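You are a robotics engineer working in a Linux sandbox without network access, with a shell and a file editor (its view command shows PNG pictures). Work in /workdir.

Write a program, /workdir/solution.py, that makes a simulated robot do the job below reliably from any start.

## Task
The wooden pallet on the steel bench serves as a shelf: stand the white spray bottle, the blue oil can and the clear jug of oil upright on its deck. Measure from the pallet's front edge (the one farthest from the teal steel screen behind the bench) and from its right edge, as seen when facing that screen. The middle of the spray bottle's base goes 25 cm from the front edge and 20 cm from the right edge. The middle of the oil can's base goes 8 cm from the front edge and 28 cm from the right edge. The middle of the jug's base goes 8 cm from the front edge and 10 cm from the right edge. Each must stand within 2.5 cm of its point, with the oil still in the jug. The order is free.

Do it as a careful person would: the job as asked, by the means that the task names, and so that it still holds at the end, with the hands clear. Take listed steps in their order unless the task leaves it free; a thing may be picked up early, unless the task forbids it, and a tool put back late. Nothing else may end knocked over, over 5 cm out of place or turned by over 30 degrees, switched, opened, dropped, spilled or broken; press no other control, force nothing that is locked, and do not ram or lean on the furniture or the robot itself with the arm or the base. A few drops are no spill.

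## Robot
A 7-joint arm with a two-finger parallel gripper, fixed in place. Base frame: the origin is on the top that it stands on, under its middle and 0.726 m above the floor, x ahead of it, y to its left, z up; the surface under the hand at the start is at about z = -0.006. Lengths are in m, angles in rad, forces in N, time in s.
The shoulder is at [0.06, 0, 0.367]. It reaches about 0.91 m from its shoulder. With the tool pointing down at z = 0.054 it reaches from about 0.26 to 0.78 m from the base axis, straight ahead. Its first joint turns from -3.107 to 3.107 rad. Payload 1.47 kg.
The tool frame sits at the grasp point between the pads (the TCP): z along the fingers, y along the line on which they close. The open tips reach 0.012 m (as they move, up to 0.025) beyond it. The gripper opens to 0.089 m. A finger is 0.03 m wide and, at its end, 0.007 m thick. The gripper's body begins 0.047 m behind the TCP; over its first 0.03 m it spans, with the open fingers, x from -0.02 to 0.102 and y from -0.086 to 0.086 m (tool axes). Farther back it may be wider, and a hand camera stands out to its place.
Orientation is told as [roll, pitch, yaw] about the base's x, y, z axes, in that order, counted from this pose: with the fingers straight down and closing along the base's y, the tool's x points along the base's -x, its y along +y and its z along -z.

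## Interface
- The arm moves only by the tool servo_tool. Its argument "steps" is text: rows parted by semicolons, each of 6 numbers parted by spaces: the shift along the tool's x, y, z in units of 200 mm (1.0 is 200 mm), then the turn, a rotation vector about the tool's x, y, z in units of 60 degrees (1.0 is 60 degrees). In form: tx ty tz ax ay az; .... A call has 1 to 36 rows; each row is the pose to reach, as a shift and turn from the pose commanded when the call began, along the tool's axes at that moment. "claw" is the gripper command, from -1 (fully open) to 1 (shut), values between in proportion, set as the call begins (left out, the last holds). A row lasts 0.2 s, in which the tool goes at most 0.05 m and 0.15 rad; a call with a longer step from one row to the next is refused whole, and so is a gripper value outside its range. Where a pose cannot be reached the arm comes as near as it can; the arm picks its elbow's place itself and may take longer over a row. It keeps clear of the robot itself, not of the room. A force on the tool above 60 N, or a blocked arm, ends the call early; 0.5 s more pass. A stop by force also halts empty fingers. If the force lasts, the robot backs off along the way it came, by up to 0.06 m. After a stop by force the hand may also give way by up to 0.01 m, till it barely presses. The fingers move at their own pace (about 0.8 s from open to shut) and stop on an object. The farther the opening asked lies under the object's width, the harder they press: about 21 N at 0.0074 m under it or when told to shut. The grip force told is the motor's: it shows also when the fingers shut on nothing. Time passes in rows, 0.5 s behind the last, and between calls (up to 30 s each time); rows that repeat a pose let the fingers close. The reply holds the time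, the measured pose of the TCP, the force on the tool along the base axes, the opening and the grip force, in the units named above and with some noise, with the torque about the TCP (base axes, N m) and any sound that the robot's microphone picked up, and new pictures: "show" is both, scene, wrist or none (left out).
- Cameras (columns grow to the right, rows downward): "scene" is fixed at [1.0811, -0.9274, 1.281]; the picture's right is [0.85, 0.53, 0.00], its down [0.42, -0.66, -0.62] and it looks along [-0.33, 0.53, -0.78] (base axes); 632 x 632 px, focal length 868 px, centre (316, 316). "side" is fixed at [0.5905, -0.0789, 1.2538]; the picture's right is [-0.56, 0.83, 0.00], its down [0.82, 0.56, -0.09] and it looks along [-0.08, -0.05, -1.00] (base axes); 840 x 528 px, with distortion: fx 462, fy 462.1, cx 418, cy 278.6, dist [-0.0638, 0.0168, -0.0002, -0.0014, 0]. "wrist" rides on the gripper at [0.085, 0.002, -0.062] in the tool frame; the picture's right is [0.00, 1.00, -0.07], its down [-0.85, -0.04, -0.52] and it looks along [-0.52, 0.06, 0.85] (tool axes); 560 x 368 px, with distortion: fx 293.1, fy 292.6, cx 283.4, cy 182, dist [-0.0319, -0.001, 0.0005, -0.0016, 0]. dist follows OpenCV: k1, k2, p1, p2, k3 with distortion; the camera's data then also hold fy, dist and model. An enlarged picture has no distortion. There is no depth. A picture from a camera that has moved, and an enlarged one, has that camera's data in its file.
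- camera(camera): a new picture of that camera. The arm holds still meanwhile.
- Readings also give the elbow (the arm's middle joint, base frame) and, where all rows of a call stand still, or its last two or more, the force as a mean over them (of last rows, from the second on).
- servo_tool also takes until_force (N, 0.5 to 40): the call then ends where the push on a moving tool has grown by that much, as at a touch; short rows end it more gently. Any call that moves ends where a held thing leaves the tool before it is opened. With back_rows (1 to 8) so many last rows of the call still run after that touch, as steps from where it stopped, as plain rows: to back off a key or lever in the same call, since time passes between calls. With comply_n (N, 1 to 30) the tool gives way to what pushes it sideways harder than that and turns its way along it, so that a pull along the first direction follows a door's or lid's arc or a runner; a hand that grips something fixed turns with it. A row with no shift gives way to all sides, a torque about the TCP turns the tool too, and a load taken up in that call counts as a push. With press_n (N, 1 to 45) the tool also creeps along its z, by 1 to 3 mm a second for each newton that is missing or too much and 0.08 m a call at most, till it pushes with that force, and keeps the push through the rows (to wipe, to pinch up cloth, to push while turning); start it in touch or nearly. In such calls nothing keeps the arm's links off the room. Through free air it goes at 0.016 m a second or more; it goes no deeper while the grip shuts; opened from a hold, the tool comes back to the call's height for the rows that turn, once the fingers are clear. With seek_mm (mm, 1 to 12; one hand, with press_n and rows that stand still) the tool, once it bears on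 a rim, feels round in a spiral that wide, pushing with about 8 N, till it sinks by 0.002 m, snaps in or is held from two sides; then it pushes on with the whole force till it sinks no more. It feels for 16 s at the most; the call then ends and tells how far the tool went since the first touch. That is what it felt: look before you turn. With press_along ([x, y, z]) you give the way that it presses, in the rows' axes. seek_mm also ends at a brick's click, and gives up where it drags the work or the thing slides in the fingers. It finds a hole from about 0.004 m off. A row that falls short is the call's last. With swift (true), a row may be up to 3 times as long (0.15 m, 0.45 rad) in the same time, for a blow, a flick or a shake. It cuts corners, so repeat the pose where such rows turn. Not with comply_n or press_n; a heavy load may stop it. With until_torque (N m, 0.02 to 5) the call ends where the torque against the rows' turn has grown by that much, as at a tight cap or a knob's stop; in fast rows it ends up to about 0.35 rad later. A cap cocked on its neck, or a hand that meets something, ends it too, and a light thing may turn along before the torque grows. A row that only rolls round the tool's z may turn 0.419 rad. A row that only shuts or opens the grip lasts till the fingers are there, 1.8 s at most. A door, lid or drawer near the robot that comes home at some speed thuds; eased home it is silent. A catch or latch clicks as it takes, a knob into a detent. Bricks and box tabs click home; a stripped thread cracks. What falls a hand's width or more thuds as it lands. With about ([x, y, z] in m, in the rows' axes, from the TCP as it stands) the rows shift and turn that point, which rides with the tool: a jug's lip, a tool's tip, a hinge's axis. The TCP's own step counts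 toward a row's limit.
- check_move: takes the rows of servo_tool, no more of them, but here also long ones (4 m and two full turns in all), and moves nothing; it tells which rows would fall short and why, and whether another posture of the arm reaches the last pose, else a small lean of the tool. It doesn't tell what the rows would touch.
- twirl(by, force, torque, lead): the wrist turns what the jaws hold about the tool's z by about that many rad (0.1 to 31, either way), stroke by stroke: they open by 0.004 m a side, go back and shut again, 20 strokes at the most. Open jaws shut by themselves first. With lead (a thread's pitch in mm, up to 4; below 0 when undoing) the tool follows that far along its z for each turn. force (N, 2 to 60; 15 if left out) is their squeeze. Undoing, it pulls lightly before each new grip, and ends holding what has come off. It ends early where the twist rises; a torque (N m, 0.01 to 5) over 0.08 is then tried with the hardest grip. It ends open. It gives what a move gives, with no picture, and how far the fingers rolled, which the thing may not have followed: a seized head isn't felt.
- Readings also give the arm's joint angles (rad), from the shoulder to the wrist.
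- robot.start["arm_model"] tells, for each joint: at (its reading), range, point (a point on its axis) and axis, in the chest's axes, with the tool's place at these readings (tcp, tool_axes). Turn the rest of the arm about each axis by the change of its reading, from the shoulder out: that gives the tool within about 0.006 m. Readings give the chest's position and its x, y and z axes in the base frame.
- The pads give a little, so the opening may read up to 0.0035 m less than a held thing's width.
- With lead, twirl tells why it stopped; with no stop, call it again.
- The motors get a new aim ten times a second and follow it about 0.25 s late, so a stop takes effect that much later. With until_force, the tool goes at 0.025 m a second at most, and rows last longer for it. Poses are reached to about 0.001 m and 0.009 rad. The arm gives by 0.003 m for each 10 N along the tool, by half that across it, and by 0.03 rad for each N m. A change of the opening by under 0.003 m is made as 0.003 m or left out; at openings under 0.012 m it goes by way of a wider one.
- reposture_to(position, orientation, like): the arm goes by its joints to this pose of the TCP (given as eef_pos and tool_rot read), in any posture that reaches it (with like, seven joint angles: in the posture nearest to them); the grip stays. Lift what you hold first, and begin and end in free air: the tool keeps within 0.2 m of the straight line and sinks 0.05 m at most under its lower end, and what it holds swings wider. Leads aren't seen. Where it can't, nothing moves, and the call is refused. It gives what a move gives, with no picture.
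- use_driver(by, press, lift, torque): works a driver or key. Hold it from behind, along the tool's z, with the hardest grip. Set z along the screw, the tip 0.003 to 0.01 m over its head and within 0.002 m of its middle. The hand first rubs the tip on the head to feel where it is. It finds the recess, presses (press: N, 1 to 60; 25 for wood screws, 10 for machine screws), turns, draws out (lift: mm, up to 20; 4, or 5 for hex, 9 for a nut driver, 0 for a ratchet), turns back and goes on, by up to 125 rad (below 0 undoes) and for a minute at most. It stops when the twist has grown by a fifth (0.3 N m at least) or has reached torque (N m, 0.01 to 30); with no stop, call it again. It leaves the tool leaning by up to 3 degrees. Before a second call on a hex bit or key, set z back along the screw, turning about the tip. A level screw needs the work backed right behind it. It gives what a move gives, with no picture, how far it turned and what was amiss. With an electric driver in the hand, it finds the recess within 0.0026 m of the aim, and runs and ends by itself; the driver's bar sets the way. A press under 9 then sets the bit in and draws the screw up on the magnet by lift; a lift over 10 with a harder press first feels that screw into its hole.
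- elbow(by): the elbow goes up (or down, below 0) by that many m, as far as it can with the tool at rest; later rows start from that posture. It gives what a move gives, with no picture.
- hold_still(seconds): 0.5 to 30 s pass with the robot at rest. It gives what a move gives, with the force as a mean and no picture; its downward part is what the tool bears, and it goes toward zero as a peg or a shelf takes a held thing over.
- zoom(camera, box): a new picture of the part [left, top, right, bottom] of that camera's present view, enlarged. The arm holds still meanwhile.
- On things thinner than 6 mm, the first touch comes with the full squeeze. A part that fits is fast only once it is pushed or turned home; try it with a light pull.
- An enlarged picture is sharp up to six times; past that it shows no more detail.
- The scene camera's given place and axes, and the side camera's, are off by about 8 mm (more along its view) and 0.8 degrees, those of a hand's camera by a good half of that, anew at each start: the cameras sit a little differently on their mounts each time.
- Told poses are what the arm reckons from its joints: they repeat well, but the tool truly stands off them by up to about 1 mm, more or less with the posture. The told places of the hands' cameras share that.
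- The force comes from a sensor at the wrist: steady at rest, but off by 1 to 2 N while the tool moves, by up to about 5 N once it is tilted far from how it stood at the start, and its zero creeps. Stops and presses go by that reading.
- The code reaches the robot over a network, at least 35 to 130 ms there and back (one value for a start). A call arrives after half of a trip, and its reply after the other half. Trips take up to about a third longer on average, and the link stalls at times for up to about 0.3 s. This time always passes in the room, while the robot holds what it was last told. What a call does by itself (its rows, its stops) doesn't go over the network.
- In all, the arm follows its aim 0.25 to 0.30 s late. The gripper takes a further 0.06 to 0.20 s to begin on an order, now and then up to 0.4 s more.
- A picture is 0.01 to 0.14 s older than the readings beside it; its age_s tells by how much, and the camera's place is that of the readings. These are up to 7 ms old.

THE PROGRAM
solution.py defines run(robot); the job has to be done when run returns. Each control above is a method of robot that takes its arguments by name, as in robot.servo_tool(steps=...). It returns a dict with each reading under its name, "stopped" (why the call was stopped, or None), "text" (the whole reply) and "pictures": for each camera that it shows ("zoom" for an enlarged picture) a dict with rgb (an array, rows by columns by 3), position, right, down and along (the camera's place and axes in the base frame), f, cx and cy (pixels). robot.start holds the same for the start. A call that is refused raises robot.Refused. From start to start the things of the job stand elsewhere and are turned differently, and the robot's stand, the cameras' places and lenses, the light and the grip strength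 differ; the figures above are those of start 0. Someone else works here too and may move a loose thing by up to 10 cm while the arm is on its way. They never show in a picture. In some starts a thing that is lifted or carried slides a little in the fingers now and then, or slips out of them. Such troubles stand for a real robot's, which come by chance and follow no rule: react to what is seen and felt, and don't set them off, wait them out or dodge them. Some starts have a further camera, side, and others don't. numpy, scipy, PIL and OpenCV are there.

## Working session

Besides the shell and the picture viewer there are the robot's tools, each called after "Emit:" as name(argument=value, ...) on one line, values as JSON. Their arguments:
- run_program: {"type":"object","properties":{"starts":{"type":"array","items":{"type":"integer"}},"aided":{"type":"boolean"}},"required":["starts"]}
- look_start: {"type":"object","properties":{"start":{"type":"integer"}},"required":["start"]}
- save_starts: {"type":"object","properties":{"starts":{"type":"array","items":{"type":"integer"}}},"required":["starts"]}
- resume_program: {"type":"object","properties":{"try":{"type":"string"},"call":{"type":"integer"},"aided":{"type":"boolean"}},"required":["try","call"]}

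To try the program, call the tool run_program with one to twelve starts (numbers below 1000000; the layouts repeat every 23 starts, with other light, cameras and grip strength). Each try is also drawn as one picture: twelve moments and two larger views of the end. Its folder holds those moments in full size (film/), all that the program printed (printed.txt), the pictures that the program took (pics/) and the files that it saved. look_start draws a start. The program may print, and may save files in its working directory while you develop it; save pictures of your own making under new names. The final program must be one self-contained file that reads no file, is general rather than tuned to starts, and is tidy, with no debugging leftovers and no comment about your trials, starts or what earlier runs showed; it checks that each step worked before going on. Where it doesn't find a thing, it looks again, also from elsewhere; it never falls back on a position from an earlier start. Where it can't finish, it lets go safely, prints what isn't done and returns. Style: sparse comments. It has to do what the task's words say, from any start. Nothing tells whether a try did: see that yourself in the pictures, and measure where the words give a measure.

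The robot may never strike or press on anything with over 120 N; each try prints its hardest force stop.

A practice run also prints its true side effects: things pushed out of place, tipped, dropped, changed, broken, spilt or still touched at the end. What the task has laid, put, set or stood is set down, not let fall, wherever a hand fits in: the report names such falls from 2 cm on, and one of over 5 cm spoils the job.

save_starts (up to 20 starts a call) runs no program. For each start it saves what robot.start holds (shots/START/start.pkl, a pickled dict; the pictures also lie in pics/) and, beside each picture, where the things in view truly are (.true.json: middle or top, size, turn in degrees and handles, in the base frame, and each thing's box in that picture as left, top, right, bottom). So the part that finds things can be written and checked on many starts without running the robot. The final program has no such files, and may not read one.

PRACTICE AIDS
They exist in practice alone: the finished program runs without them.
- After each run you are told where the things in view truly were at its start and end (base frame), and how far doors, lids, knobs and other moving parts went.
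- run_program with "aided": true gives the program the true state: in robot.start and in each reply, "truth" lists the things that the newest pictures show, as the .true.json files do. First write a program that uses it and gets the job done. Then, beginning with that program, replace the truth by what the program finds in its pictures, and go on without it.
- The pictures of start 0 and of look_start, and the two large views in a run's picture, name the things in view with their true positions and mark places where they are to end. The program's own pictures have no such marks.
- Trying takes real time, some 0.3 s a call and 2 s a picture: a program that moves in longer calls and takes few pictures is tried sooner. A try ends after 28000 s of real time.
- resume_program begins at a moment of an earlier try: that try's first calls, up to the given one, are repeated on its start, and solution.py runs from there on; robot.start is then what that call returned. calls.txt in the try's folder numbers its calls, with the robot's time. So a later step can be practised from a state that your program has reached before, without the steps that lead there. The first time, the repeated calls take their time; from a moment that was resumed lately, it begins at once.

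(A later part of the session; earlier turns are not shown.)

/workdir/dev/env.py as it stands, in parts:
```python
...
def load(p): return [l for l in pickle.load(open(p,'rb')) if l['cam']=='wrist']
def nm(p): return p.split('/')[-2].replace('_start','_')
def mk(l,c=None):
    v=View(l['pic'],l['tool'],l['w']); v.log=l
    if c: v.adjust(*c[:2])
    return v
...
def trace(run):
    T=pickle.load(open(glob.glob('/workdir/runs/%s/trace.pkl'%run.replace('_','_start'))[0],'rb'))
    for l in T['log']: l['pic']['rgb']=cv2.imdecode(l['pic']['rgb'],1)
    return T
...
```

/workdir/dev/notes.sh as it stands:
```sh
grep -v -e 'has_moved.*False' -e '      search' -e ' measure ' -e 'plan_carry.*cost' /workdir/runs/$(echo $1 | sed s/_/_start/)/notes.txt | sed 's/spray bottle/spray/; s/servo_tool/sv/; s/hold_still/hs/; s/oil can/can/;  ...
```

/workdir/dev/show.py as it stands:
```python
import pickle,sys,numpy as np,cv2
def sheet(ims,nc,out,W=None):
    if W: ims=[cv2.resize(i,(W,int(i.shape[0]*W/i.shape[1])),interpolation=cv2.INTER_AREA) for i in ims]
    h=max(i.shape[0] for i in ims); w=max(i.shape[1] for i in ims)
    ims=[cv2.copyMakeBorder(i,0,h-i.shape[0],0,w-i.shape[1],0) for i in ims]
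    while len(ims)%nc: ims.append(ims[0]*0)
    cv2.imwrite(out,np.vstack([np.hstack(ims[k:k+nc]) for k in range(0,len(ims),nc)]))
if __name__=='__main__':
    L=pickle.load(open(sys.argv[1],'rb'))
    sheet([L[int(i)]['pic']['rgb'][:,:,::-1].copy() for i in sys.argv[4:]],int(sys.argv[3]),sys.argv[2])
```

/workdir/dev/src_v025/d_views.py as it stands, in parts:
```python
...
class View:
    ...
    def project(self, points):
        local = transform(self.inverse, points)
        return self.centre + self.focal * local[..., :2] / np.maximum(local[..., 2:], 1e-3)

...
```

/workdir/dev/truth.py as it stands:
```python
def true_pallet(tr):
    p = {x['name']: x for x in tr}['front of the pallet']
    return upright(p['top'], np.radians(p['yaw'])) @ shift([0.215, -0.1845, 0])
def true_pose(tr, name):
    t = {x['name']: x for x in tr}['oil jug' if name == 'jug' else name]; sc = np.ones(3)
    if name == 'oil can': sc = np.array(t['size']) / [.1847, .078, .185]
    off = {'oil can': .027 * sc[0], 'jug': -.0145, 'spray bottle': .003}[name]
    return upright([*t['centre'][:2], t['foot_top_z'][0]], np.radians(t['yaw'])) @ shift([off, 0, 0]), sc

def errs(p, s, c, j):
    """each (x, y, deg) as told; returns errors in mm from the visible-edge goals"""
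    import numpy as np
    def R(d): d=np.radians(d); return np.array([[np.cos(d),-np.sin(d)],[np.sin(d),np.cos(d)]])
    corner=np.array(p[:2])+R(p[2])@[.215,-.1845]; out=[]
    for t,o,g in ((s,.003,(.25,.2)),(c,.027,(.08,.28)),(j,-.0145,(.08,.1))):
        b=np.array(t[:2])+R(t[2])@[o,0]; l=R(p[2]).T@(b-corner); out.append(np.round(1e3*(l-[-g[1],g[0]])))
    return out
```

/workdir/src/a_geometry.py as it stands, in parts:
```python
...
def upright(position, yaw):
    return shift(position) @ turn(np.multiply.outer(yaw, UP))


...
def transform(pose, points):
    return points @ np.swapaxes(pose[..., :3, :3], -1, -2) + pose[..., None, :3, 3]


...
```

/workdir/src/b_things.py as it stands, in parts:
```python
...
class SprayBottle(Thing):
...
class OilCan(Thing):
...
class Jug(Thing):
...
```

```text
truly, at the start (base frame, m): spray bottle middle [0.378, 0.214, 0.133], turned -129.0 degrees; front of the pallet top [0.855, 0.294, 0.128], turned -134.0 degrees; oil can middle [0.415, 0.55, 0.084], turned -47.0 degrees; oil jug middle [0.194, 0.202, 0.07], turned -118.0 degrees; flapped carton left flap middle [0.499, -0.134, 0.127], turned to 130.0 degrees (shut 0.0, open 130.0); flapped carton near flap middle [0.325, -0.089, 0.092], turned to 186.0 degrees (shut 0.0, open 186.0); crumpled plastic bag middle [0.419, -0.214, 0.12]; spray bottle trigger middle [0.401, 0.242, 0.223], turned to -0.0 degrees (shut 0.0, open 20.0); flapped carton right flap middle [0.339, -0.278, 0.105], turned to 178.0 degrees (shut 0.0, open 178.0); rusty steel sleeve middle [0.589, -0.007, 0.091], turned -170.0 degrees; steel sleeve middle [0.559, 0.008, 0.064], turned 35.0 degrees; steel sleeve middle [0.585, 0.025, 0.065], turned -19.0 degrees; flapped carton middle [0.425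, -0.201, 0.048], turned -138.0 degrees; steel sleeve middle [0.545, 0.064, 0.052], turned 40.0 degrees; steel sleeve middle [0.618, 0.033, 0.088], turned 176.0 degrees; steel sleeve middle [0.602, -0.062, 0.05], turned -51.0 degrees
truly, at the end (base frame, m): spray bottle middle [0.893, 0.239, 0.263], turned 134.0 degrees; front of the pallet top [0.855, 0.294, 0.128], turned -134.0 degrees; oil can middle [0.415, 0.55, 0.084], turned -47.0 degrees; oil jug middle [0.686, 0.293, 0.2], turned 149.0 degrees; spray bottle trigger middle [0.919, 0.213, 0.353], turned to -0.0 degrees (shut 0.0, open 20.0); lined carton right flap middle [1.01, 0.405, 0.235], turned to 256.0 degrees (shut 0.0, open 256.0); flat cardboard box middle [1.066, 0.055, 0.258], turned -153.0 degrees; steel sleeve middle [0.648, 0.114, 0.068], turned 35.0 degrees; steel sleeve middle [0.643, 0.086, 0.073], turned -19.0 degrees; empty carton middle [1.089, 0.102, 0.185], turned -143.0 degrees; paper wrapper middle [0.981, 0.522, 0.164], its own corners [[1.002, 0.566, 0.169], [0.945, 0.49, 0.168], [0.96, 0.476, 0.156], [1.02, 0.551, 0.155]], 28% lying open; paper wrapper middle [1.029, 0.483, 0.164], its own corners [[1.009, 0.438, 0.166], [1.063, 0.515, 0.166], [1.05, 0.529, 0.158], [0.989, 0.454, 0.158]], 28% lying open; paper wrapper middle [0.957, 0.54, 0.163], its own corners [[0.937, 0.495, 0.165], [0.991, 0.571, 0.165], [0.978, 0.586, 0.157], [0.917, 0.511, 0.158]], 29% lying open; paper wrapper middle [1.053, 0.465, 0.163], its own corners [[1.074, 0.51, 0.167], [1.018, 0.434, 0.166], [1.032, 0.42, 0.154], [1.092, 0.494, 0.155]], 29% lying open; paper wrapper middle [0.993, 0.512, 0.143], its own corners [[1.013, 0.557, 0.147], [0.956, 0.481, 0.147], [0.974, 0.465, 0.136], [1.032, 0.542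, 0.138]], 28% lying open; paper wrapper middle [1.019, 0.492, 0.143], its own corners [[0.998, 0.447, 0.149], [1.055, 0.523, 0.148], [1.039, 0.537, 0.136], [0.98, 0.461, 0.136]], 29% lying open
truly, parts that move: flapped carton left flap turns from 0 (shut) to 130 (open) degrees: 130 at the start, 130 to 130 on the way, 130 at the end; flapped carton near flap turns from 0 (shut) to 186 (open) degrees: 186 at the start, 186 to 186 on the way, 186 at the end; spray bottle trigger turns from 0 (shut) to 20 (open) degrees: -0 at the start, -0 to -0 on the way, -0 at the end; flapped carton right flap turns from 0 (shut) to 178 (open) degrees: 178 at the start, 178 to 178 on the way, 178 at the end; lined carton right flap turns from 0 (shut) to 256 (open) degrees: 256 at the start, 256 to 256 on the way, 256 at the end; lined carton near flap turns from 0 (shut) to 186 (open) degrees: 186 at the start, 186 to 186 on the way, 186 at the end; small carton near flap turns from 0 (shut) to 172 (open) degrees: 172 at the start, 172 to 172 on the way, 172 at the end
the oil can wasn't found
the oil can wasn't found
the oil can wasn't found
The spray bottle stands 2 mm from its point.
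Not done: the oil can wasn't found.
The jug stands 2 mm from its point.

start 2308: the program ran to its end; ended at 330 s after 156 calls; force stops 0; side effects: none; picture: runs/026_start2308/film.png
truly, at the start (base frame, m): spray bottle middle [0.395, 0.209, 0.131], turned -139.0 degrees; front of the pallet top [0.766, 0.168, 0.126], turned -135.0 degrees; oil can middle [0.52, 0.341, 0.094], turned -50.0 degrees; oil jug middle [0.297, 0.3, 0.068], turned -136.0 degrees; spray bottle trigger middle [0.422, 0.233, 0.221], turned to -0.0 degrees (shut 0.0, open 20.0); steel sleeve middle [0.491, 0.005, 0.065], turned 35.0 degrees; steel sleeve middle [0.486, -0.022, 0.071], turned -18.0 degrees; steel sleeve middle [0.461, -0.075, 0.086], turned 177.0 degrees; steel sleeve middle [0.49, -0.025, 0.044], turned -38.0 degrees; steel sleeve middle [0.439, -0.036, 0.047], turned -145.0 degrees
truly, at the end (base frame, m): spray bottle middle [0.801, 0.111, 0.261], turned 161.0 degrees; front of the pallet top [0.766, 0.168, 0.126], turned -135.0 degrees; oil can middle [0.736, 0.257, 0.224], turned 89.0 degrees; oil jug middle [0.597, 0.159, 0.198], turned 177.0 degrees; spray bottle trigger middle [0.836, 0.099, 0.351], turned to -0.0 degrees (shut 0.0, open 20.0); lined carton right flap middle [0.922, 0.276, 0.233], turned to 256.0 degrees (shut 0.0, open 256.0); paper wrapper middle [0.872, 0.411, 0.161], its own corners [[0.851, 0.366, 0.163], [0.907, 0.442, 0.163], [0.894, 0.457, 0.155], [0.831, 0.383, 0.155]], 29% lying open; lined carton near flap middle [0.847, 0.537, 0.271], turned to 186.0 degrees (shut 0.0, open 186.0); paper wrapper middle [0.859, 0.422, 0.141], its own corners [[0.88, 0.466, 0.145], [0.822, 0.391, 0.145], [0.84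, 0.375, 0.134], [0.899, 0.451, 0.135]], 30% lying open; paper wrapper middle [0.895, 0.393, 0.162], its own corners [[0.917, 0.437, 0.166], [0.859, 0.362, 0.166], [0.874, 0.348, 0.154], [0.935, 0.421, 0.153]], 28% lying open; paper wrapper middle [0.907, 0.383, 0.141], its own corners [[0.928, 0.428, 0.145], [0.87, 0.352, 0.145], [0.888, 0.337, 0.134], [0.947, 0.412, 0.136]], 28% lying open; paper wrapper middle [0.943, 0.353, 0.161], its own corners [[0.922, 0.308, 0.164], [0.978, 0.385, 0.163], [0.964, 0.399, 0.156], [0.903, 0.325, 0.156]], 28% lying open; paper wrapper middle [0.933, 0.362, 0.141], its own corners [[0.911, 0.318, 0.147], [0.969, 0.393, 0.146], [0.954, 0.407, 0.134], [0.894, 0.332, 0.134]], 29% lying open; paper wrapper middle [0.967, 0.335, 0.161], its own corners [[0.988, 0.38, 0.165], [0.931, 0.304, 0.164], [0.945, 0.29, 0.151], [1.006, 0.363, 0.153]], 29% lying open; loose paper wrapper middle [0.658, 0.401, 0.005], its own corners [[0.674, 0.448, 0.0], [0.622, 0.367, 0.0], [0.651, 0.349, -0.004], [0.703, 0.43, -0.002]], 38% lying open; paper wrapper middle [0.981, 0.323, 0.141], its own corners [[0.959, 0.279, 0.147], [1.017, 0.354, 0.146], [1.001, 0.369, 0.133], [0.942, 0.293, 0.134]], 28% lying open
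truly, parts that move: spray bottle trigger turns from 0 (shut) to 20 (open) degrees: -0 at the start, -0 to -0 on the way, -0 at the end; flapped carton left flap turns from 0 (shut) to 130 (open) degrees: 130 at the start, 130 to 130 on the way, 130 at the end; flapped carton right flap turns from 0 (shut) to 178 (open) degrees: 178 at the start, 178 to 178 on the way, 178 at the end; lined carton right flap turns from 0 (shut) to 256 (open) degrees: 256 at the start, 256 to 256 on the way, 256 at the end; small carton near flap turns from 0 (shut) to 172 (open) degrees: 172 at the start, 172 to 172 on the way, 172 at the end; lined carton near flap turns from 0 (shut) to 186 (open) degrees: 186 at the start, 186 to 186 on the way, 186 at the end
The spray bottle stands 3 mm from its point.
The oil can stands 0 mm from its point.
The jug stands 2 mm from its point.

start 2309: the program ran to its end; ended at 360 s after 183 calls; force stops 0; side effects: none; picture: runs/026_start2309/film.png
truly, at the start (base frame, m): spray bottle middle [0.423, 0.349, 0.131], turned -138.0 degrees; front of the pallet top [0.852, 0.205, 0.126], turned -137.0 degrees; oil can middle [0.576, 0.483, 0.082], turned -42.0 degrees; oil jug middle [0.342, 0.09, 0.068], turned -133.0 degrees; flapped carton left flap middle [0.472, -0.203, 0.125], turned to 130.0 degrees (shut 0.0, open 130.0); flapped carton near flap middle [0.301, -0.148, 0.09], turned to 186.0 degrees (shut 0.0, open 186.0); crumpled plastic bag middle [0.387, -0.278, 0.118]; steel sleeve middle [0.579, -0.053, 0.086], turned -151.0 degrees; rusty steel sleeve middle [0.576, -0.103, 0.089], turned -138.0 degrees; steel sleeve middle [0.501, -0.067, 0.05], turned 72.0 degrees
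truly, at the end (base frame, m): spray bottle middle [0.888, 0.145, 0.261], turned 140.0 degrees; front of the pallet top [0.852, 0.205, 0.126], turned -137.0 degrees; oil can middle [0.824, 0.351, 0.212], turned -75.0 degrees; oil jug middle [0.688, 0.19, 0.198], turned -121.0 degrees; spray bottle trigger middle [0.916, 0.122, 0.351], turned to -0.0 degrees (shut 0.0, open 20.0); lined carton right flap middle [1.013, 0.306, 0.233], turned to 256.0 degrees (shut 0.0, open 256.0); paper wrapper middle [0.968, 0.443, 0.161], its own corners [[0.946, 0.399, 0.163], [1.005, 0.473, 0.163], [0.992, 0.488, 0.155], [0.927, 0.417, 0.156]], 29% lying open; lined carton near flap middle [0.949, 0.57, 0.271], turned to 186.0 degrees (shut 0.0, open 186.0); paper wrapper middle [0.956, 0.455, 0.141], its own corners [[0.979, 0.498, 0.145], [0.918, 0.426, 0.145], [0.935, 0.409, 0.134], [0.998, 0.482, 0.136]], 30% lying open; paper wrapper middle [0.991, 0.424, 0.162], its own corners [[1.015, 0.467, 0.167], [0.954, 0.394, 0.166], [0.968, 0.38, 0.154], [1.032, 0.451, 0.153]], 28% lying open; paper wrapper middle [0.982, 0.432, 0.141], its own corners [[0.959, 0.388, 0.146], [1.021, 0.461, 0.145], [1.004, 0.477, 0.134], [0.941, 0.404, 0.136]], 29% lying open; paper wrapper middle [1.003, 0.414, 0.141], its own corners [[1.026, 0.458, 0.145], [0.964, 0.385, 0.145], [0.981, 0.368, 0.134], [1.044, 0.441, 0.136]], 28% lying open; paper wrapper middle [1.037, 0.383, 0.162], its own corners [[1.014, 0.339, 0.164], [1.073, 0.413, 0.164], [1.06, 0.427, 0.156], [0.996, 0.356, 0.156]], 28% lying open; paper wrapper middle [1.027, 0.392, 0.141], its own corners [[1.004, 0.348, 0.147], [1.065, 0.422, 0.146], [1.05, 0.436, 0.134], [0.987, 0.364, 0.134]], 29% lying open; loose paper wrapper middle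 [0.754, 0.442, 0.005], its own corners [[0.773, 0.489, 0.001], [0.717, 0.41, 0.0], [0.745, 0.39, -0.004], [0.801, 0.469, -0.002]], 38% lying open; paper wrapper middle [1.06, 0.364, 0.161], its own corners [[1.083, 0.407, 0.165], [1.023, 0.334, 0.164], [1.036, 0.319, 0.152], [1.101, 0.39, 0.153]], 29% lying open
truly, parts that move: flapped carton left flap turns from 0 (shut) to 130 (open) degrees: 130 at the start, 130 to 130 on the way, 130 at the end; flapped carton near flap turns from 0 (shut) to 186 (open) degrees: 186 at the start, 186 to 186 on the way, 186 at the end; spray bottle trigger turns from 0 (shut) to 20 (open) degrees: -0 at the start, -0 to -0 on the way, -0 at the end; lined carton right flap turns from 0 (shut) to 256 (open) degrees: 256 at the start, 256 to 256 on the way, 256 at the end; lined carton near flap turns from 0 (shut) to 186 (open) degrees: 186 at the start, 186 to 186 on the way, 186 at the end; small carton near flap turns from 0 (shut) to 172 (open) degrees: 172 at the start, 172 to 172 on the way, 172 at the end
The spray bottle stands 1 mm from its point.
The oil can stands 2 mm from its point.
The jug stands 1 mm from its point.

start 2310: the program ran to its end; ended at 416 s after 190 calls; force stops 0; side effects: none; picture: runs/026_start2310/film.png
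truly, at the start (base frame, m): spray bottle middle [0.354, 0.476, 0.128], turned -135.0 degrees; front of the pallet top [0.816, 0.283, 0.123], turned -134.0 degrees; oil can middle [0.588, 0.476, 0.09], turned -47.0 degrees; oil jug middle [0.296, 0.22, 0.065], turned -138.0 degrees; spray bottle trigger middle [0.38, 0.502, 0.218], turned to -0.0 degrees (shut 0.0, open 20.0)
truly, at the end (base frame, m): spray bottle middle [0.854, 0.226, 0.258], turned 150.0 degrees; front of the pallet top [0.816, 0.283, 0.123], turned -134.0 degrees; oil can middle [0.772, 0.429, 0.22], turned -68.0 degrees; oil jug middle [0.648, 0.267, 0.195], turned -154.0 degrees; spray bottle trigger middle [0.886, 0.207, 0.348], turned to -0.0 degrees (shut 0.0, open 20.0); lined carton right flap middle [0.97, 0.394, 0.23], turned to 256.0 degrees (shut 0.0, open 256.0); paper wrapper middle [0.917, 0.528, 0.158], its own corners [[0.897, 0.483, 0.16], [0.952, 0.56, 0.16], [0.938, 0.574, 0.152], [0.877, 0.499, 0.153]], 29% lying open; lined carton near flap middle [0.89, 0.653, 0.268], turned to 186.0 degrees (shut 0.0, open 186.0); paper wrapper middle [0.905, 0.538, 0.138], its own corners [[0.925, 0.583, 0.142], [0.868, 0.507, 0.142], [0.886, 0.492, 0.131], [0.944, 0.568, 0.133]], 30% lying open; paper wrapper middle [0.941, 0.51, 0.159], its own corners [[0.962, 0.555, 0.164], [0.906, 0.478, 0.163], [0.921, 0.465, 0.151], [0.98, 0.539, 0.15]], 28% lying open; paper wrapper middle [0.931, 0.517, 0.138], its own corners [[0.911, 0.472, 0.143], [0.969, 0.548, 0.142], [0.95, 0.564, 0.131], [0.893, 0.487, 0.133]], 29% lying open; paper wrapper middle [0.953, 0.5, 0.138], its own corners [[0.974, 0.546, 0.142], [0.916, 0.469, 0.142], [0.935, 0.454, 0.131], [0.993, 0.53, 0.133]], 28%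 lying open; paper wrapper middle [0.989, 0.472, 0.159], its own corners [[0.97, 0.426, 0.161], [1.024, 0.503, 0.161], [1.01, 0.517, 0.153], [0.95, 0.442, 0.153]], 28% lying open; paper wrapper middle [0.979, 0.48, 0.138], its own corners [[0.958, 0.435, 0.144], [1.015, 0.512, 0.143], [0.999, 0.526, 0.131], [0.941, 0.449, 0.131]], 29% lying open; paper wrapper middle [1.014, 0.454, 0.158], its own corners [[1.034, 0.499, 0.162], [0.978, 0.422, 0.161], [0.992, 0.408, 0.149], [1.053, 0.482, 0.15]], 29% lying open; loose paper wrapper middle [0.704, 0.514, 0.002], its own corners [[0.719, 0.562, -0.002], [0.668, 0.48, -0.003], [0.698, 0.461, -0.007], [0.748, 0.543, -0.005]], 38% lying open
truly, parts that move: spray bottle trigger turns from 0 (shut) to 20 (open) degrees: -0 at the start, -0 to -0 on the way, -0 at the end; flapped carton left flap turns from 0 (shut) to 130 (open) degrees: 130 at the start, 130 to 130 on the way, 130 at the end; flapped carton right flap turns from 0 (shut) to 178 (open) degrees: 178 at the start, 178 to 178 on the way, 178 at the end; strapped carton right flap turns from 0 (shut) to 135 (open) degrees: 135 at the start, 135 to 135 on the way, 135 at the end; lined carton right flap turns from 0 (shut) to 256 (open) degrees: 256 at the start, 256 to 256 on the way, 256 at the end; lined carton near flap turns from 0 (shut) to 186 (open) degrees: 186 at the start, 186 to 186 on the way, 186 at the end; small carton near flap turns from 0 (shut) to 172 (open) degrees: 172 at the start, 172 to 172 on the way, 172 at the end
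The spray bottle stands 0 mm from its point.
The oil can stands 2 mm from its point.
The jug stands 2 mm from its point.

start 2311: the program ran to its end; ended at 269 s after 129 calls; force stops 0; side effects: none; picture: runs/026_start2311/film.png
truly, at the start (base frame, m): spray bottle middle [0.365, -0.245, 0.132], turned 180.0 degrees; front of the pallet top [0.7, -0.438, 0.127], turned 180.0 degrees; oil can middle [0.519, -0.018, 0.088], turned -94.0 degrees; oil jug middle [0.265, 0.044, 0.069], turned 174.0 degrees
truly, at the end (base frame, m): spray bottle middle [0.686, -0.505, 0.262], turned 120.0 degrees; front of the pallet top [0.7, -0.438, 0.127], turned 180.0 degrees; oil can middle [0.774, -0.308, 0.218], turned -112.0 degrees; oil jug middle [0.572, -0.321, 0.199], turned 142.0 degrees; spray bottle trigger middle [0.705, -0.536, 0.352], turned to -0.0 degrees (shut 0.0, open 20.0); lined carton right flap middle [0.887, -0.472, 0.234], turned to 256.0 degrees (shut 0.0, open 256.0); paper wrapper middle [0.947, -0.341, 0.162], its own corners [[0.901, -0.358, 0.164], [0.994, -0.344, 0.163], [0.995, -0.324, 0.156], [0.899, -0.332, 0.156]], 29% lying open; lined carton near flap middle [1.019, -0.235, 0.272], turned to 186.0 degrees (shut 0.0, open 186.0); paper wrapper middle [0.946, -0.325, 0.142], its own corners [[0.993, -0.308, 0.146], [0.898, -0.32, 0.146], [0.9, -0.344, 0.135], [0.995, -0.333, 0.136]], 30% lying open; paper wrapper middle [0.951, -0.371, 0.163], its own corners [[0.998, -0.355, 0.167], [0.904, -0.367, 0.167], [0.904, -0.387, 0.155], [0.999, -0.379, 0.154]], 28% lying open; paper wrapper middle [0.949, -0.359, 0.142], its own corners [[0.903, -0.376, 0.146], [0.998, -0.364, 0.146], [0.996, -0.34, 0.134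], [0.901, -0.352, 0.137]], 29% lying open; paper wrapper middle [0.953, -0.386, 0.142], its own corners [[0.999, -0.369, 0.146], [0.905, -0.381, 0.146], [0.906, -0.405, 0.135], [1.001, -0.394, 0.137]], 28% lying open; paper wrapper middle [0.957, -0.432, 0.162], its own corners [[0.91, -0.449, 0.164], [1.003, -0.435, 0.164], [1.004, -0.415, 0.157], [0.908, -0.424, 0.157]], 28% lying open; paper wrapper middle [0.956, -0.419, 0.142], its own corners [[0.909, -0.435, 0.148], [1.004, -0.423, 0.147], [1.003, -0.402, 0.135], [0.907, -0.412, 0.135]], 29% lying open; loose paper wrapper middle [0.79, -0.197, 0.006], its own corners [[0.835, -0.175, 0.001], [0.74, -0.195, 0.0], [0.747, -0.229, -0.003], [0.842, -0.209, -0.001]], 38% lying open; paper wrapper middle [0.961, -0.462, 0.162], its own corners [[1.007, -0.446, 0.166], [0.913, -0.458, 0.165], [0.913, -0.478, 0.152], [1.008, -0.471, 0.154]], 29% lying open
truly, parts that move: spray bottle trigger turns from 0 (shut) to 20 (open) degrees: -0 at the start, -0 to -0 on the way, -0 at the end; lined carton right flap turns from 0 (shut) to 256 (open) degrees: 256 at the start, 256 to 256 on the way, 256 at the end; lined carton near flap turns from 0 (shut) to 186 (open) degrees: 186 at the start, 186 to 186 on the way, 186 at the end
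The spray bottle stands 1 mm from its point.
The oil can stands 1 mm from its point.
The jug stands 2 mm from its point.
```

```bash
cd /workdir && sh dev/notes.sh 026_2307 | grep -e 'search' -e pallet | head -24; python3 - <<'E'
import pickle,cv2,numpy as np
T=pickle.load(open('runs/026_start2307/trace.pkl','rb')); print(T['cal'][1], len(T['log']))
ims=[cv2.resize(cv2.imdecode(T['log'][k]['pic']['rgb'],1)[...,::-1],(560,368)) for k in (3,4,12,13)]
cv2.imwrite('v/a.png',np.vstack([np.hstack(ims[:2]),np.hstack(ims[2:])]))
E
cat dev/env.py; cat dev/tcol.py | head -40
```

```text
 15.9 spot_pallet #5 -> [0.571 0.266 0.125] yaw -135.0 q 0.50
 28.7 fit_pallet #8 -> [0.573 0.269 0.127] yaw -133.8 q 1.55
 28.7 search spray #8 -> at [ 0.377 0.212 -0.003] yaw -129 lean 0 s [1. 1.] q 1.29
 28.7 search spray #8 -> at [ 0.377 0.212 -0.008] yaw -130 lean 0 s [1. 1.] q 1.32
 28.7 search can #8 -> at [ 0.431 0.532 -0.003] yaw -47 lean 0 s [1. 1.] q 0.52
 28.7 search can #8 -> at [ 0.435 0.532 -0.011] yaw -48 lean 2 s [1. 1.] q 0.60
 28.7 search jug #8 -> at [ 0.2 0.215 -0.003] yaw -118 lean 0 s [1. 1.] q 0.59
 57.6 search spray #10 -> at [ 0.377 0.212 -0.003] yaw -129 lean 0 s [1. 0.99] q 1.05
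 57.6 search spray #10 -> at [ 0.377 0.212 -0.003] yaw -129 lean 0 s [1. 1.] q 1.03
 71.8 search can #12 -> None
 71.8 search can #12 -> None
 79.7 search can #14 -> at [ 0.432 0.531 -0.003] yaw -47 lean 0 s [1. 1.] q 0.64
 79.7 search can #14 -> at [ 0.435 0.531 -0.011] yaw -48 lean 2 s [1. 1.] q 0.72
 90.2 search can #16 -> None
 90.2 search can #16 -> None
 99.3 search can #20 -> at [ 0.431 0.533 -0.003] yaw -48 lean 0 s [1. 1.] q 0.48
 99.3 search can #20 -> at [ 0.434 0.543 -0.026] yaw -48 lean 1 s [1. 1.] q 0.66
 112.2 search can #22 -> None
 112.2 search can #22 -> None
 123.6 search can #27 -> at [ 0.431 0.532 -0.003] yaw -47 lean 0 s [1. 1.] q 0.53
 123.6 search can #27 -> at [ 0.435 0.533 -0.012] yaw -48 lean 1 s [1. 1.] q 0.58
 144.0 search can #29 -> None
 144.0 search can #29 -> None
 155.9 search can #33 -> at [ 0.435 0.527 -0.003] yaw -46 lean 0 s [1. 1.] q 0.46
[ 0.         -0.05445507 -0.00661084] 71
import pickle,glob,sys,time,os
sys.path.insert(0,'/workdir/dev')
from show import sheet
exec(''.join(open(f).read() for f in sorted(glob.glob('/workdir/src/[a-e]*.py'))))
exec(open('/workdir/dev/truth.py').read())
np.set_printoptions(precision=2,suppress=True,linewidth=200)
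LOGS=sorted(p for p in glob.glob('/workdir/runs/*/log.pkl') if p.split('/')[-2][:3]>='008' and '008_start5' not in p and '008_start13' not in p)
def load(p): return [l for l in pickle.load(open(p,'rb')) if l['cam']=='wrist']
def nm(p): return p.split('/')[-2].replace('_start','_')
def mk(l,c=None):
    v=View(l['pic'],l['tool'],l['w']); v.log=l
    if c: v.adjust(*c[:2])
    return v
def calib(p,redo=False):
    f=p.replace('log.pkl','cal.pkl')
    if os.path.exists(f) and not redo: return pickle.load(open(f,'rb'))
    L=load(p); S=[mk(l) for l in L if l['tag']=='survey'][:5]; P=[mk(l) for l in L if l['tag']=='pallet']
    p0,q0=spot_pallet(S); c=mount_correction(S+P)
    for v in S+P: v.adjust(c,np.zeros(3))
    p1,q1=fit_pallet(P,p0); r=(c,colour_cast(S+P,p1),p1,p0,q0,q1); pickle.dump(r,open(f,'wb')); return r
def trace(run):
    T=pickle.load(open(glob.glob('/workdir/runs/%s/trace.pkl'%run.replace('_','_start'))[0],'rb'))
    for l in T['log']: l['pic']['rgb']=cv2.imdecode(l['pic']['rgb'],1)
    return T
def ol(v,t,s,K=400): return draw(v,t,s.pose,s.scale,K=K,cols=np.vstack(list(outline(t,stretched(s.pose,s.scale),v,.004).values())))
def br(s): return 'None' if s is None else '%s yaw %4.0f lean %2.0f s %s q %.2f'%((origin(s.pose)*1e3).round(),np.degrees(yaw_of(s.pose)),np.degrees(lean_of(s.pose)),s.scale,s.quality)
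exec(open('/workdir/dev/env.py').read())
np.set_printoptions(precision=2,suppress=True,linewidth=200,sign=' ',floatmode='fixed')
R=[]
for p in LOGS:
    L=load(p); c=calib(p); S=[mk(l,c) for l in L if l['tag'] in('survey','pallet')][:8]
    fing=np.median(np.vstack([sample(v.tint,v.project(transform(v.tool,np.array([(x,s*v.opening/2,z) for x in np.linspace(-.01,.01,9) for s in(1,-1) for z in np.linspace(-.02,.005,9)])))) for v in S]),0)
    row=[c[1][1:],fing]
    for t,col in ((SprayBottle(),'white'),(SprayBottle(),'green'),(OilCan(),'blue'),(Jug(),'oil')):
        V=[mk(l,c) for l in L if l['tag']==t.name][:2]+S[:5]; P,sc=true_pose(V[0].log['truth'],t.name); T=[]
        for v in V:
            parts=sorted(t.parts,key=lambda part:-transform(v.inverse@P,part[1])[:,2].mean()-10*(part[0]=='clear')); m=np.zeros(v.free.shape,np.uint8)
            if transform(v.inverse@P,t.extremes)[:,2].min()<.05: continue
            for cc,co in parts: cv2.fillConvexPoly(m,cv2.convexHull(v.project(transform(P,co*sc)).clip(-2e3,2e3).astype(np.int32)),int(cc==col))
            m=cv2.erode(m,np.ones((5,5)))*v.free>0
            if m.sum()>5: T.append(np.median(v.tint[m],0))
        row.append(np.median(T,0))
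    print('%-8s'%nm(p),*row); R.append(np.hstack(row))
R=np.array(R); print(R.mean(0)); print(R.std(0))
for k,n in ((6,'white'),(9,'green'),(12,'blue'),(15,'oil')): print(n,'raw',R[:,k:k+2].std(0),'-wood',(R[:,k:k+2]-R[:,0:2]).std(0),'-finger',(R[:,k:k+2]-R[:,3:5]).std(0),(R[:,k:k+2]-R[:,3:5]).mean(0),'-both',(R[:,k:k+2]-R[:,3:5]/2-R[:,:2]/2).std(0))
```

View /workdir/v/a.png

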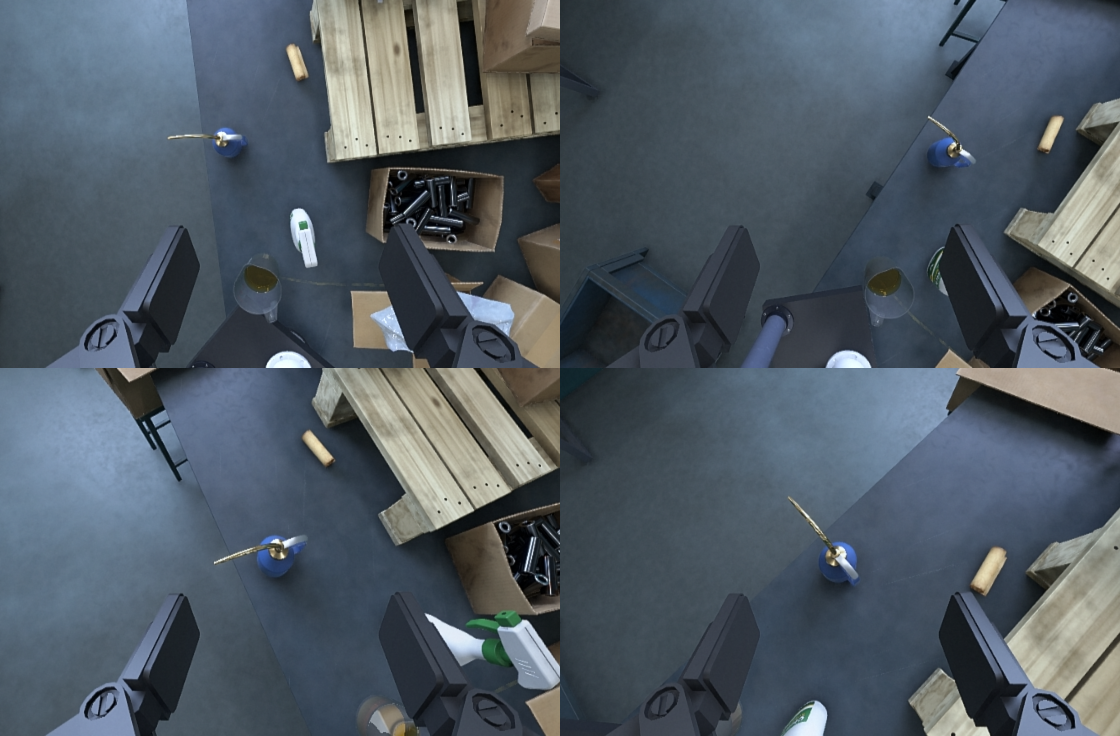

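```bash
cd /workdir && cat > /tmp/t.py <<'E'
exec(open('/workdir/dev/env.py').read())
T=trace('026_2307'); V=[mk(T['log'][k],T['cal']) for k in (10,11,12,13)]
c=OilCan(); P=upright([.432,.531,-.003],np.radians(-47)); ims=[]
for v in V:
    m=np.zeros(v.free.shape,np.uint8)
    for cc,co in sorted(c.parts,key=lambda part:-transform(v.inverse@P,part[1])[:,2].mean()): cv2.fillConvexPoly(m,cv2.convexHull(v.project(transform(P,co)).astype(np.int32)),int(cc=='blue'))
    m=cv2.erode(m,np.ones((5,5)))>0
    print(v.rgb.shape,np.percentile(v.tint[m],[10,50,90],axis=0).T.round(2).tolist(),'bg',np.median(v.tint[~m],0),(v.colours['blue'][m]>.2).mean())
    ims.append(np.hstack([cv2.resize(v.rgb[...,::-1],(560,368)),cv2.cvtColor(cv2.resize(((v.colours['blue']+1)*127).astype(np.uint8),(560,368)),8)]))
cv2.imwrite('v/a.png',np.vstack(ims[:2]))
E
python3 /tmp/t.py
```

```text
(369, 560, 3) [[3.9, 4.09, 4.86], [-1.05, -0.95, -0.82], [-0.0, 0.04, 0.07]] bg [ 4.49 -0.31  0.07] 0.330502639430801
(369, 560, 3) [[4.07, 4.3, 4.73], [-1.16, -0.96, -0.79], [0.01, 0.04, 0.08]] bg [ 4.47 -0.32  0.07] 0.16096017863788611
(368, 560, 3) [[4.09, 4.2, 4.6], [-1.04, -0.89, -0.76], [-0.08, -0.05, -0.02]] bg [ 4.56 -0.33  0.01] 0.9923664122137404
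(368, 560, 3) [[3.93, 4.04, 4.79], [-0.91, -0.85, -0.74], [-0.08, -0.05, -0.03]] bg [ 4.42 -0.3   0.02] 0.9775280898876404
```

View /workdir/v/a.png

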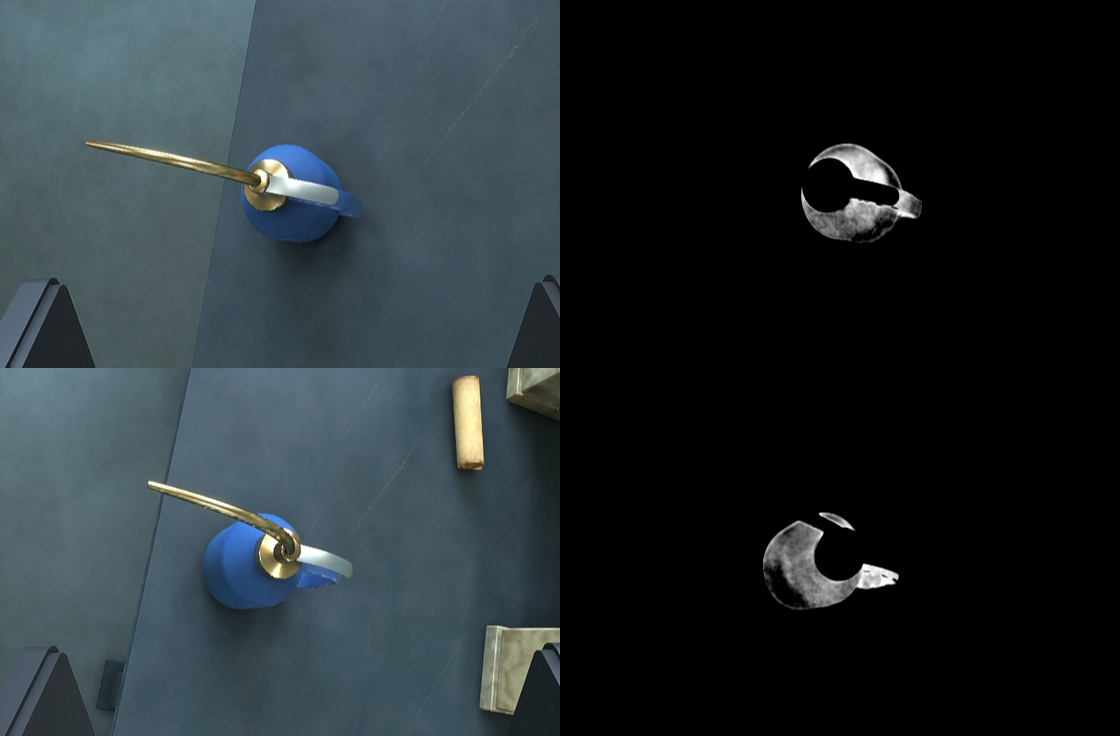

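```bash
cd /workdir && cat > dev/tcol2.py <<'E'
exec(open('/workdir/dev/env.py').read())
TH=[SprayBottle(),OilCan(),Jug()]; R=[]
for p in sorted(glob.glob('/workdir/runs/*/trace.pkl')):
    try: T=trace(nm(p))
    except Exception as e: continue
    L=T['log']
    if T['cal'][2] is None or len(L)<20: continue
    for k,l in enumerate(L):
        if k+2>=len(L): continue
        v=None
        for n,col in ((0,'white'),(0,'green'),(1,'blue'),(2,'oil')):
            t=TH[n]
            if k<5: P,sc=L[15]['things'][n]
            elif l['tag'].startswith('measure '+t.name): P,sc=L[k+2]['things'][n]
            else: continue
            if P is None: continue
            v=v or mk(l,T['cal'])
            if transform(v.inverse@P,t.extremes)[:,2].min()<.05: continue
            m=np.zeros(v.free.shape,np.uint8)
            for cc,co in sorted(t.parts,key=lambda part:-transform(v.inverse@P,part[1])[:,2].mean()-10*(part[0]=='clear')): cv2.fillConvexPoly(m,cv2.convexHull(v.project(transform(P,co*sc)).clip(-2e3,2e3).astype(np.int32)),int(cc==col))
            m=cv2.erode(m,np.ones((5,5)))*v.free>0
            if m.sum()>40: R.append((nm(p),k,col,l['pic'].get('dist') is None,*(np.median(v.tint[m],0)-T['cal'][1]),np.maximum(v.colours[col][m],-.3).mean()))
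pickle.dump(R,open('/tmp/col.pkl','wb'))
E
OMP_NUM_THREADS=1 python3 dev/tcol2.py; cat > /tmp/t.py <<'E'
import pickle,numpy as np
np.set_printoptions(precision=2,suppress=True,linewidth=200,floatmode='fixed',sign=' ')
R=pickle.load(open('/tmp/col.pkl','rb')); runs=sorted({r[0] for r in R}); print(len(runs))
for col in ('white','green','blue','oil'):
  for z in (False,True):
    M={n:np.median([r[4:] for r in R if r[0]==n and r[2]==col and r[3]==z],0) for n in runs if any(r[0]==n and r[2]==col and r[3]==z for r in R)}
    A=np.array(list(M.values())); print(col,'zoom' if z else 'wide','mean',A.mean(0),'sd',A.std(0),'min',A.min(0),'max',A.max(0),[(n,round(float(M[n][3]),2)) for n in sorted(M,key=lambda n:M[n][3])[:3]])
E
python3 /tmp/t.py
```

```text
54
white wide mean [ 5.23 -0.04 -0.00  0.96] sd [ 0.17  0.04  0.03  0.09] min [ 4.71 -0.15 -0.08  0.65] max [ 5.49  0.04  0.07  1.00] [('012_713', 0.65), ('022_1029', 0.65), ('014_713', 0.68)]
white zoom mean [ 5.15 -0.03  0.01  0.97] sd [ 0.12  0.05  0.03  0.06] min [ 4.88 -0.14 -0.08  0.73] max [ 5.42  0.08  0.07  1.00] [('021_1019', 0.73), ('015_1006', 0.8), ('012_4', 0.87)]
green wide mean [ 4.35 -0.14  0.49  0.90] sd [ 0.27  0.08  0.09  0.09] min [ 3.78 -0.32  0.35  0.67] max [ 4.85  0.02  0.71  1.00] [('026_2300', 0.67), ('018_1009', 0.69), ('026_2306', 0.75)]
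green zoom mean [ 4.14 -0.14  0.53  0.90] sd [ 0.14  0.08  0.07  0.06] min [ 3.85 -0.29  0.38  0.70] max [ 4.52  0.09  0.71  0.97] [('026_2306', 0.7), ('012_713', 0.75), ('015_1006', 0.78)]
blue wide mean [ 4.19 -0.81 -0.09  0.95] sd [ 0.18  0.08  0.04  0.07] min [ 3.88 -1.02 -0.19  0.66] max [ 4.78 -0.63  0.01  1.00] [('015_1006', 0.66), ('015_1002', 0.77), ('026_2304', 0.78)]
blue zoom mean [ 4.24 -0.80 -0.09  0.84] sd [ 0.16  0.09  0.05  0.17] min [ 3.97 -0.99 -0.18 -0.02] max [ 4.59 -0.61  0.05  1.00] [('026_2307', -0.02), ('021_1019', 0.41), ('025_1059', 0.54)]
oil wide mean [ 3.88  0.58  0.19  0.35] sd [ 0.20  0.28  0.09  0.32] min [ 3.40 -0.05 -0.03 -0.30] max [ 4.49  1.20  0.41  0.83] [('021_1017', -0.3), ('025_1059', -0.3), ('015_1002', -0.28)]
oil zoom mean [ 3.97  0.92  0.30  0.58] sd [ 0.18  0.37  0.12  0.17] min [ 3.63  0.04  0.01  0.14] max [ 4.42  1.80  0.64  0.82] [('012_4', 0.14), ('026_2311', 0.15), ('021_1016', 0.17)]
```

```bash
cd /workdir && cat > /tmp/t.py <<'E'
exec(open('/workdir/dev/env.py').read())
c=OilCan(); H=np.zeros((2,12,11)); we=np.arange(-1.4,-.29,.1); ge=np.arange(-.25,.36,.05)
for p in sorted(glob.glob('/workdir/runs/*/trace.pkl')):
    T=trace(nm(p)); L=T['log']
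    if T['cal'][2] is None or len(L)<20 or L[15]['things'][1][0] is None: continue
    P,sc=L[15]['things'][1]
    for l in L[:14]:
        v=mk(l,T['cal']); m=np.zeros(v.free.shape,np.uint8)
        if transform(v.inverse@P,c.extremes)[:,2].min()>.05: cv2.fillConvexPoly(m,cv2.convexHull(v.project(transform(P,c.extremes*sc)).clip(-2e3,2e3).astype(np.int32)),1)
        m=cv2.dilate(m,np.ones((15,15))); t=v.tint-T['cal'][1]
        for k in (0,1):
            x=t[(m==k)&(v.free>0)&(t[...,0]>2.9)]; H[k]+=np.histogram2d(x[:,2],x[:,1],[ge,we])[0]
for k in (1,0):
    print('can' if k else 'rest',*['%5.1f'%w for w in we[:-1]])
    for g,row in zip(ge,H[k]): print('%5.2f'%g,*['%5d'%(x/1000) for x in row])
E
OMP_NUM_THREADS=1 python3 /tmp/t.py
```

```text
can  -1.4  -1.3  -1.2  -1.1  -1.0  -0.9  -0.8  -0.7  -0.6  -0.5  -0.4
-0.25     0     0     0     0     1     3     2     1     0     0     0
-0.20     0     0     1     7    16    22    20    16     7     2     0
-0.15     0     0     2    12    30    55    61    38    19     8     3
-0.10     0     0     6    20    59    96   104    63    39    19    11
-0.05     0     1     5    19    41    59    58    39    24    22    47
-0.00     0     1     2     5    12    12    14    13    13    24   109
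 0.05     0     0     0     0     1     1     1     2     3    15    89
 0.10     0     0     0     0     0     0     0     0     0     5    62
 0.15     0     0     0     0     0     0     0     0     0     1    22
 0.20     0     0     0     0     0     0     0     0     0     0     2
 0.25     0     0     0     0     0     0     0     0     0     0     0
 0.30     0     0     0     0     0     0     0     0     0     0     0
rest  -1.4  -1.3  -1.2  -1.1  -1.0  -0.9  -0.8  -0.7  -0.6  -0.5  -0.4
-0.25     0     0     0     0     0     0     0     0     0     0     0
-0.20     0     0     0     0     0     0     0     0     0     0     0
-0.15     0     0     0     0     1     1     1     0     0     4     8
-0.10     0     0     0     0     1     1     1     1     1     7    56
-0.05     0     0     0     1     1     1     1     2     4    39   685
-0.00     2     3     1     1     0     0     0     2     7   270  2692
 0.05     6     1     0     0     1     0     7     5    26   677  3522
 0.10     0     0     0     1     1     3     4     3    18   316  2261
 0.15     0     0     0     0     0     2     7    13    15   110  1167
 0.20     0     0     0     0     1     1     6    22    59   100   310
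 0.25     0     0     0     1     0     2     4    27    49    22    36
 0.30     0     0     0     0     0     7    11    26    23    11     9
```

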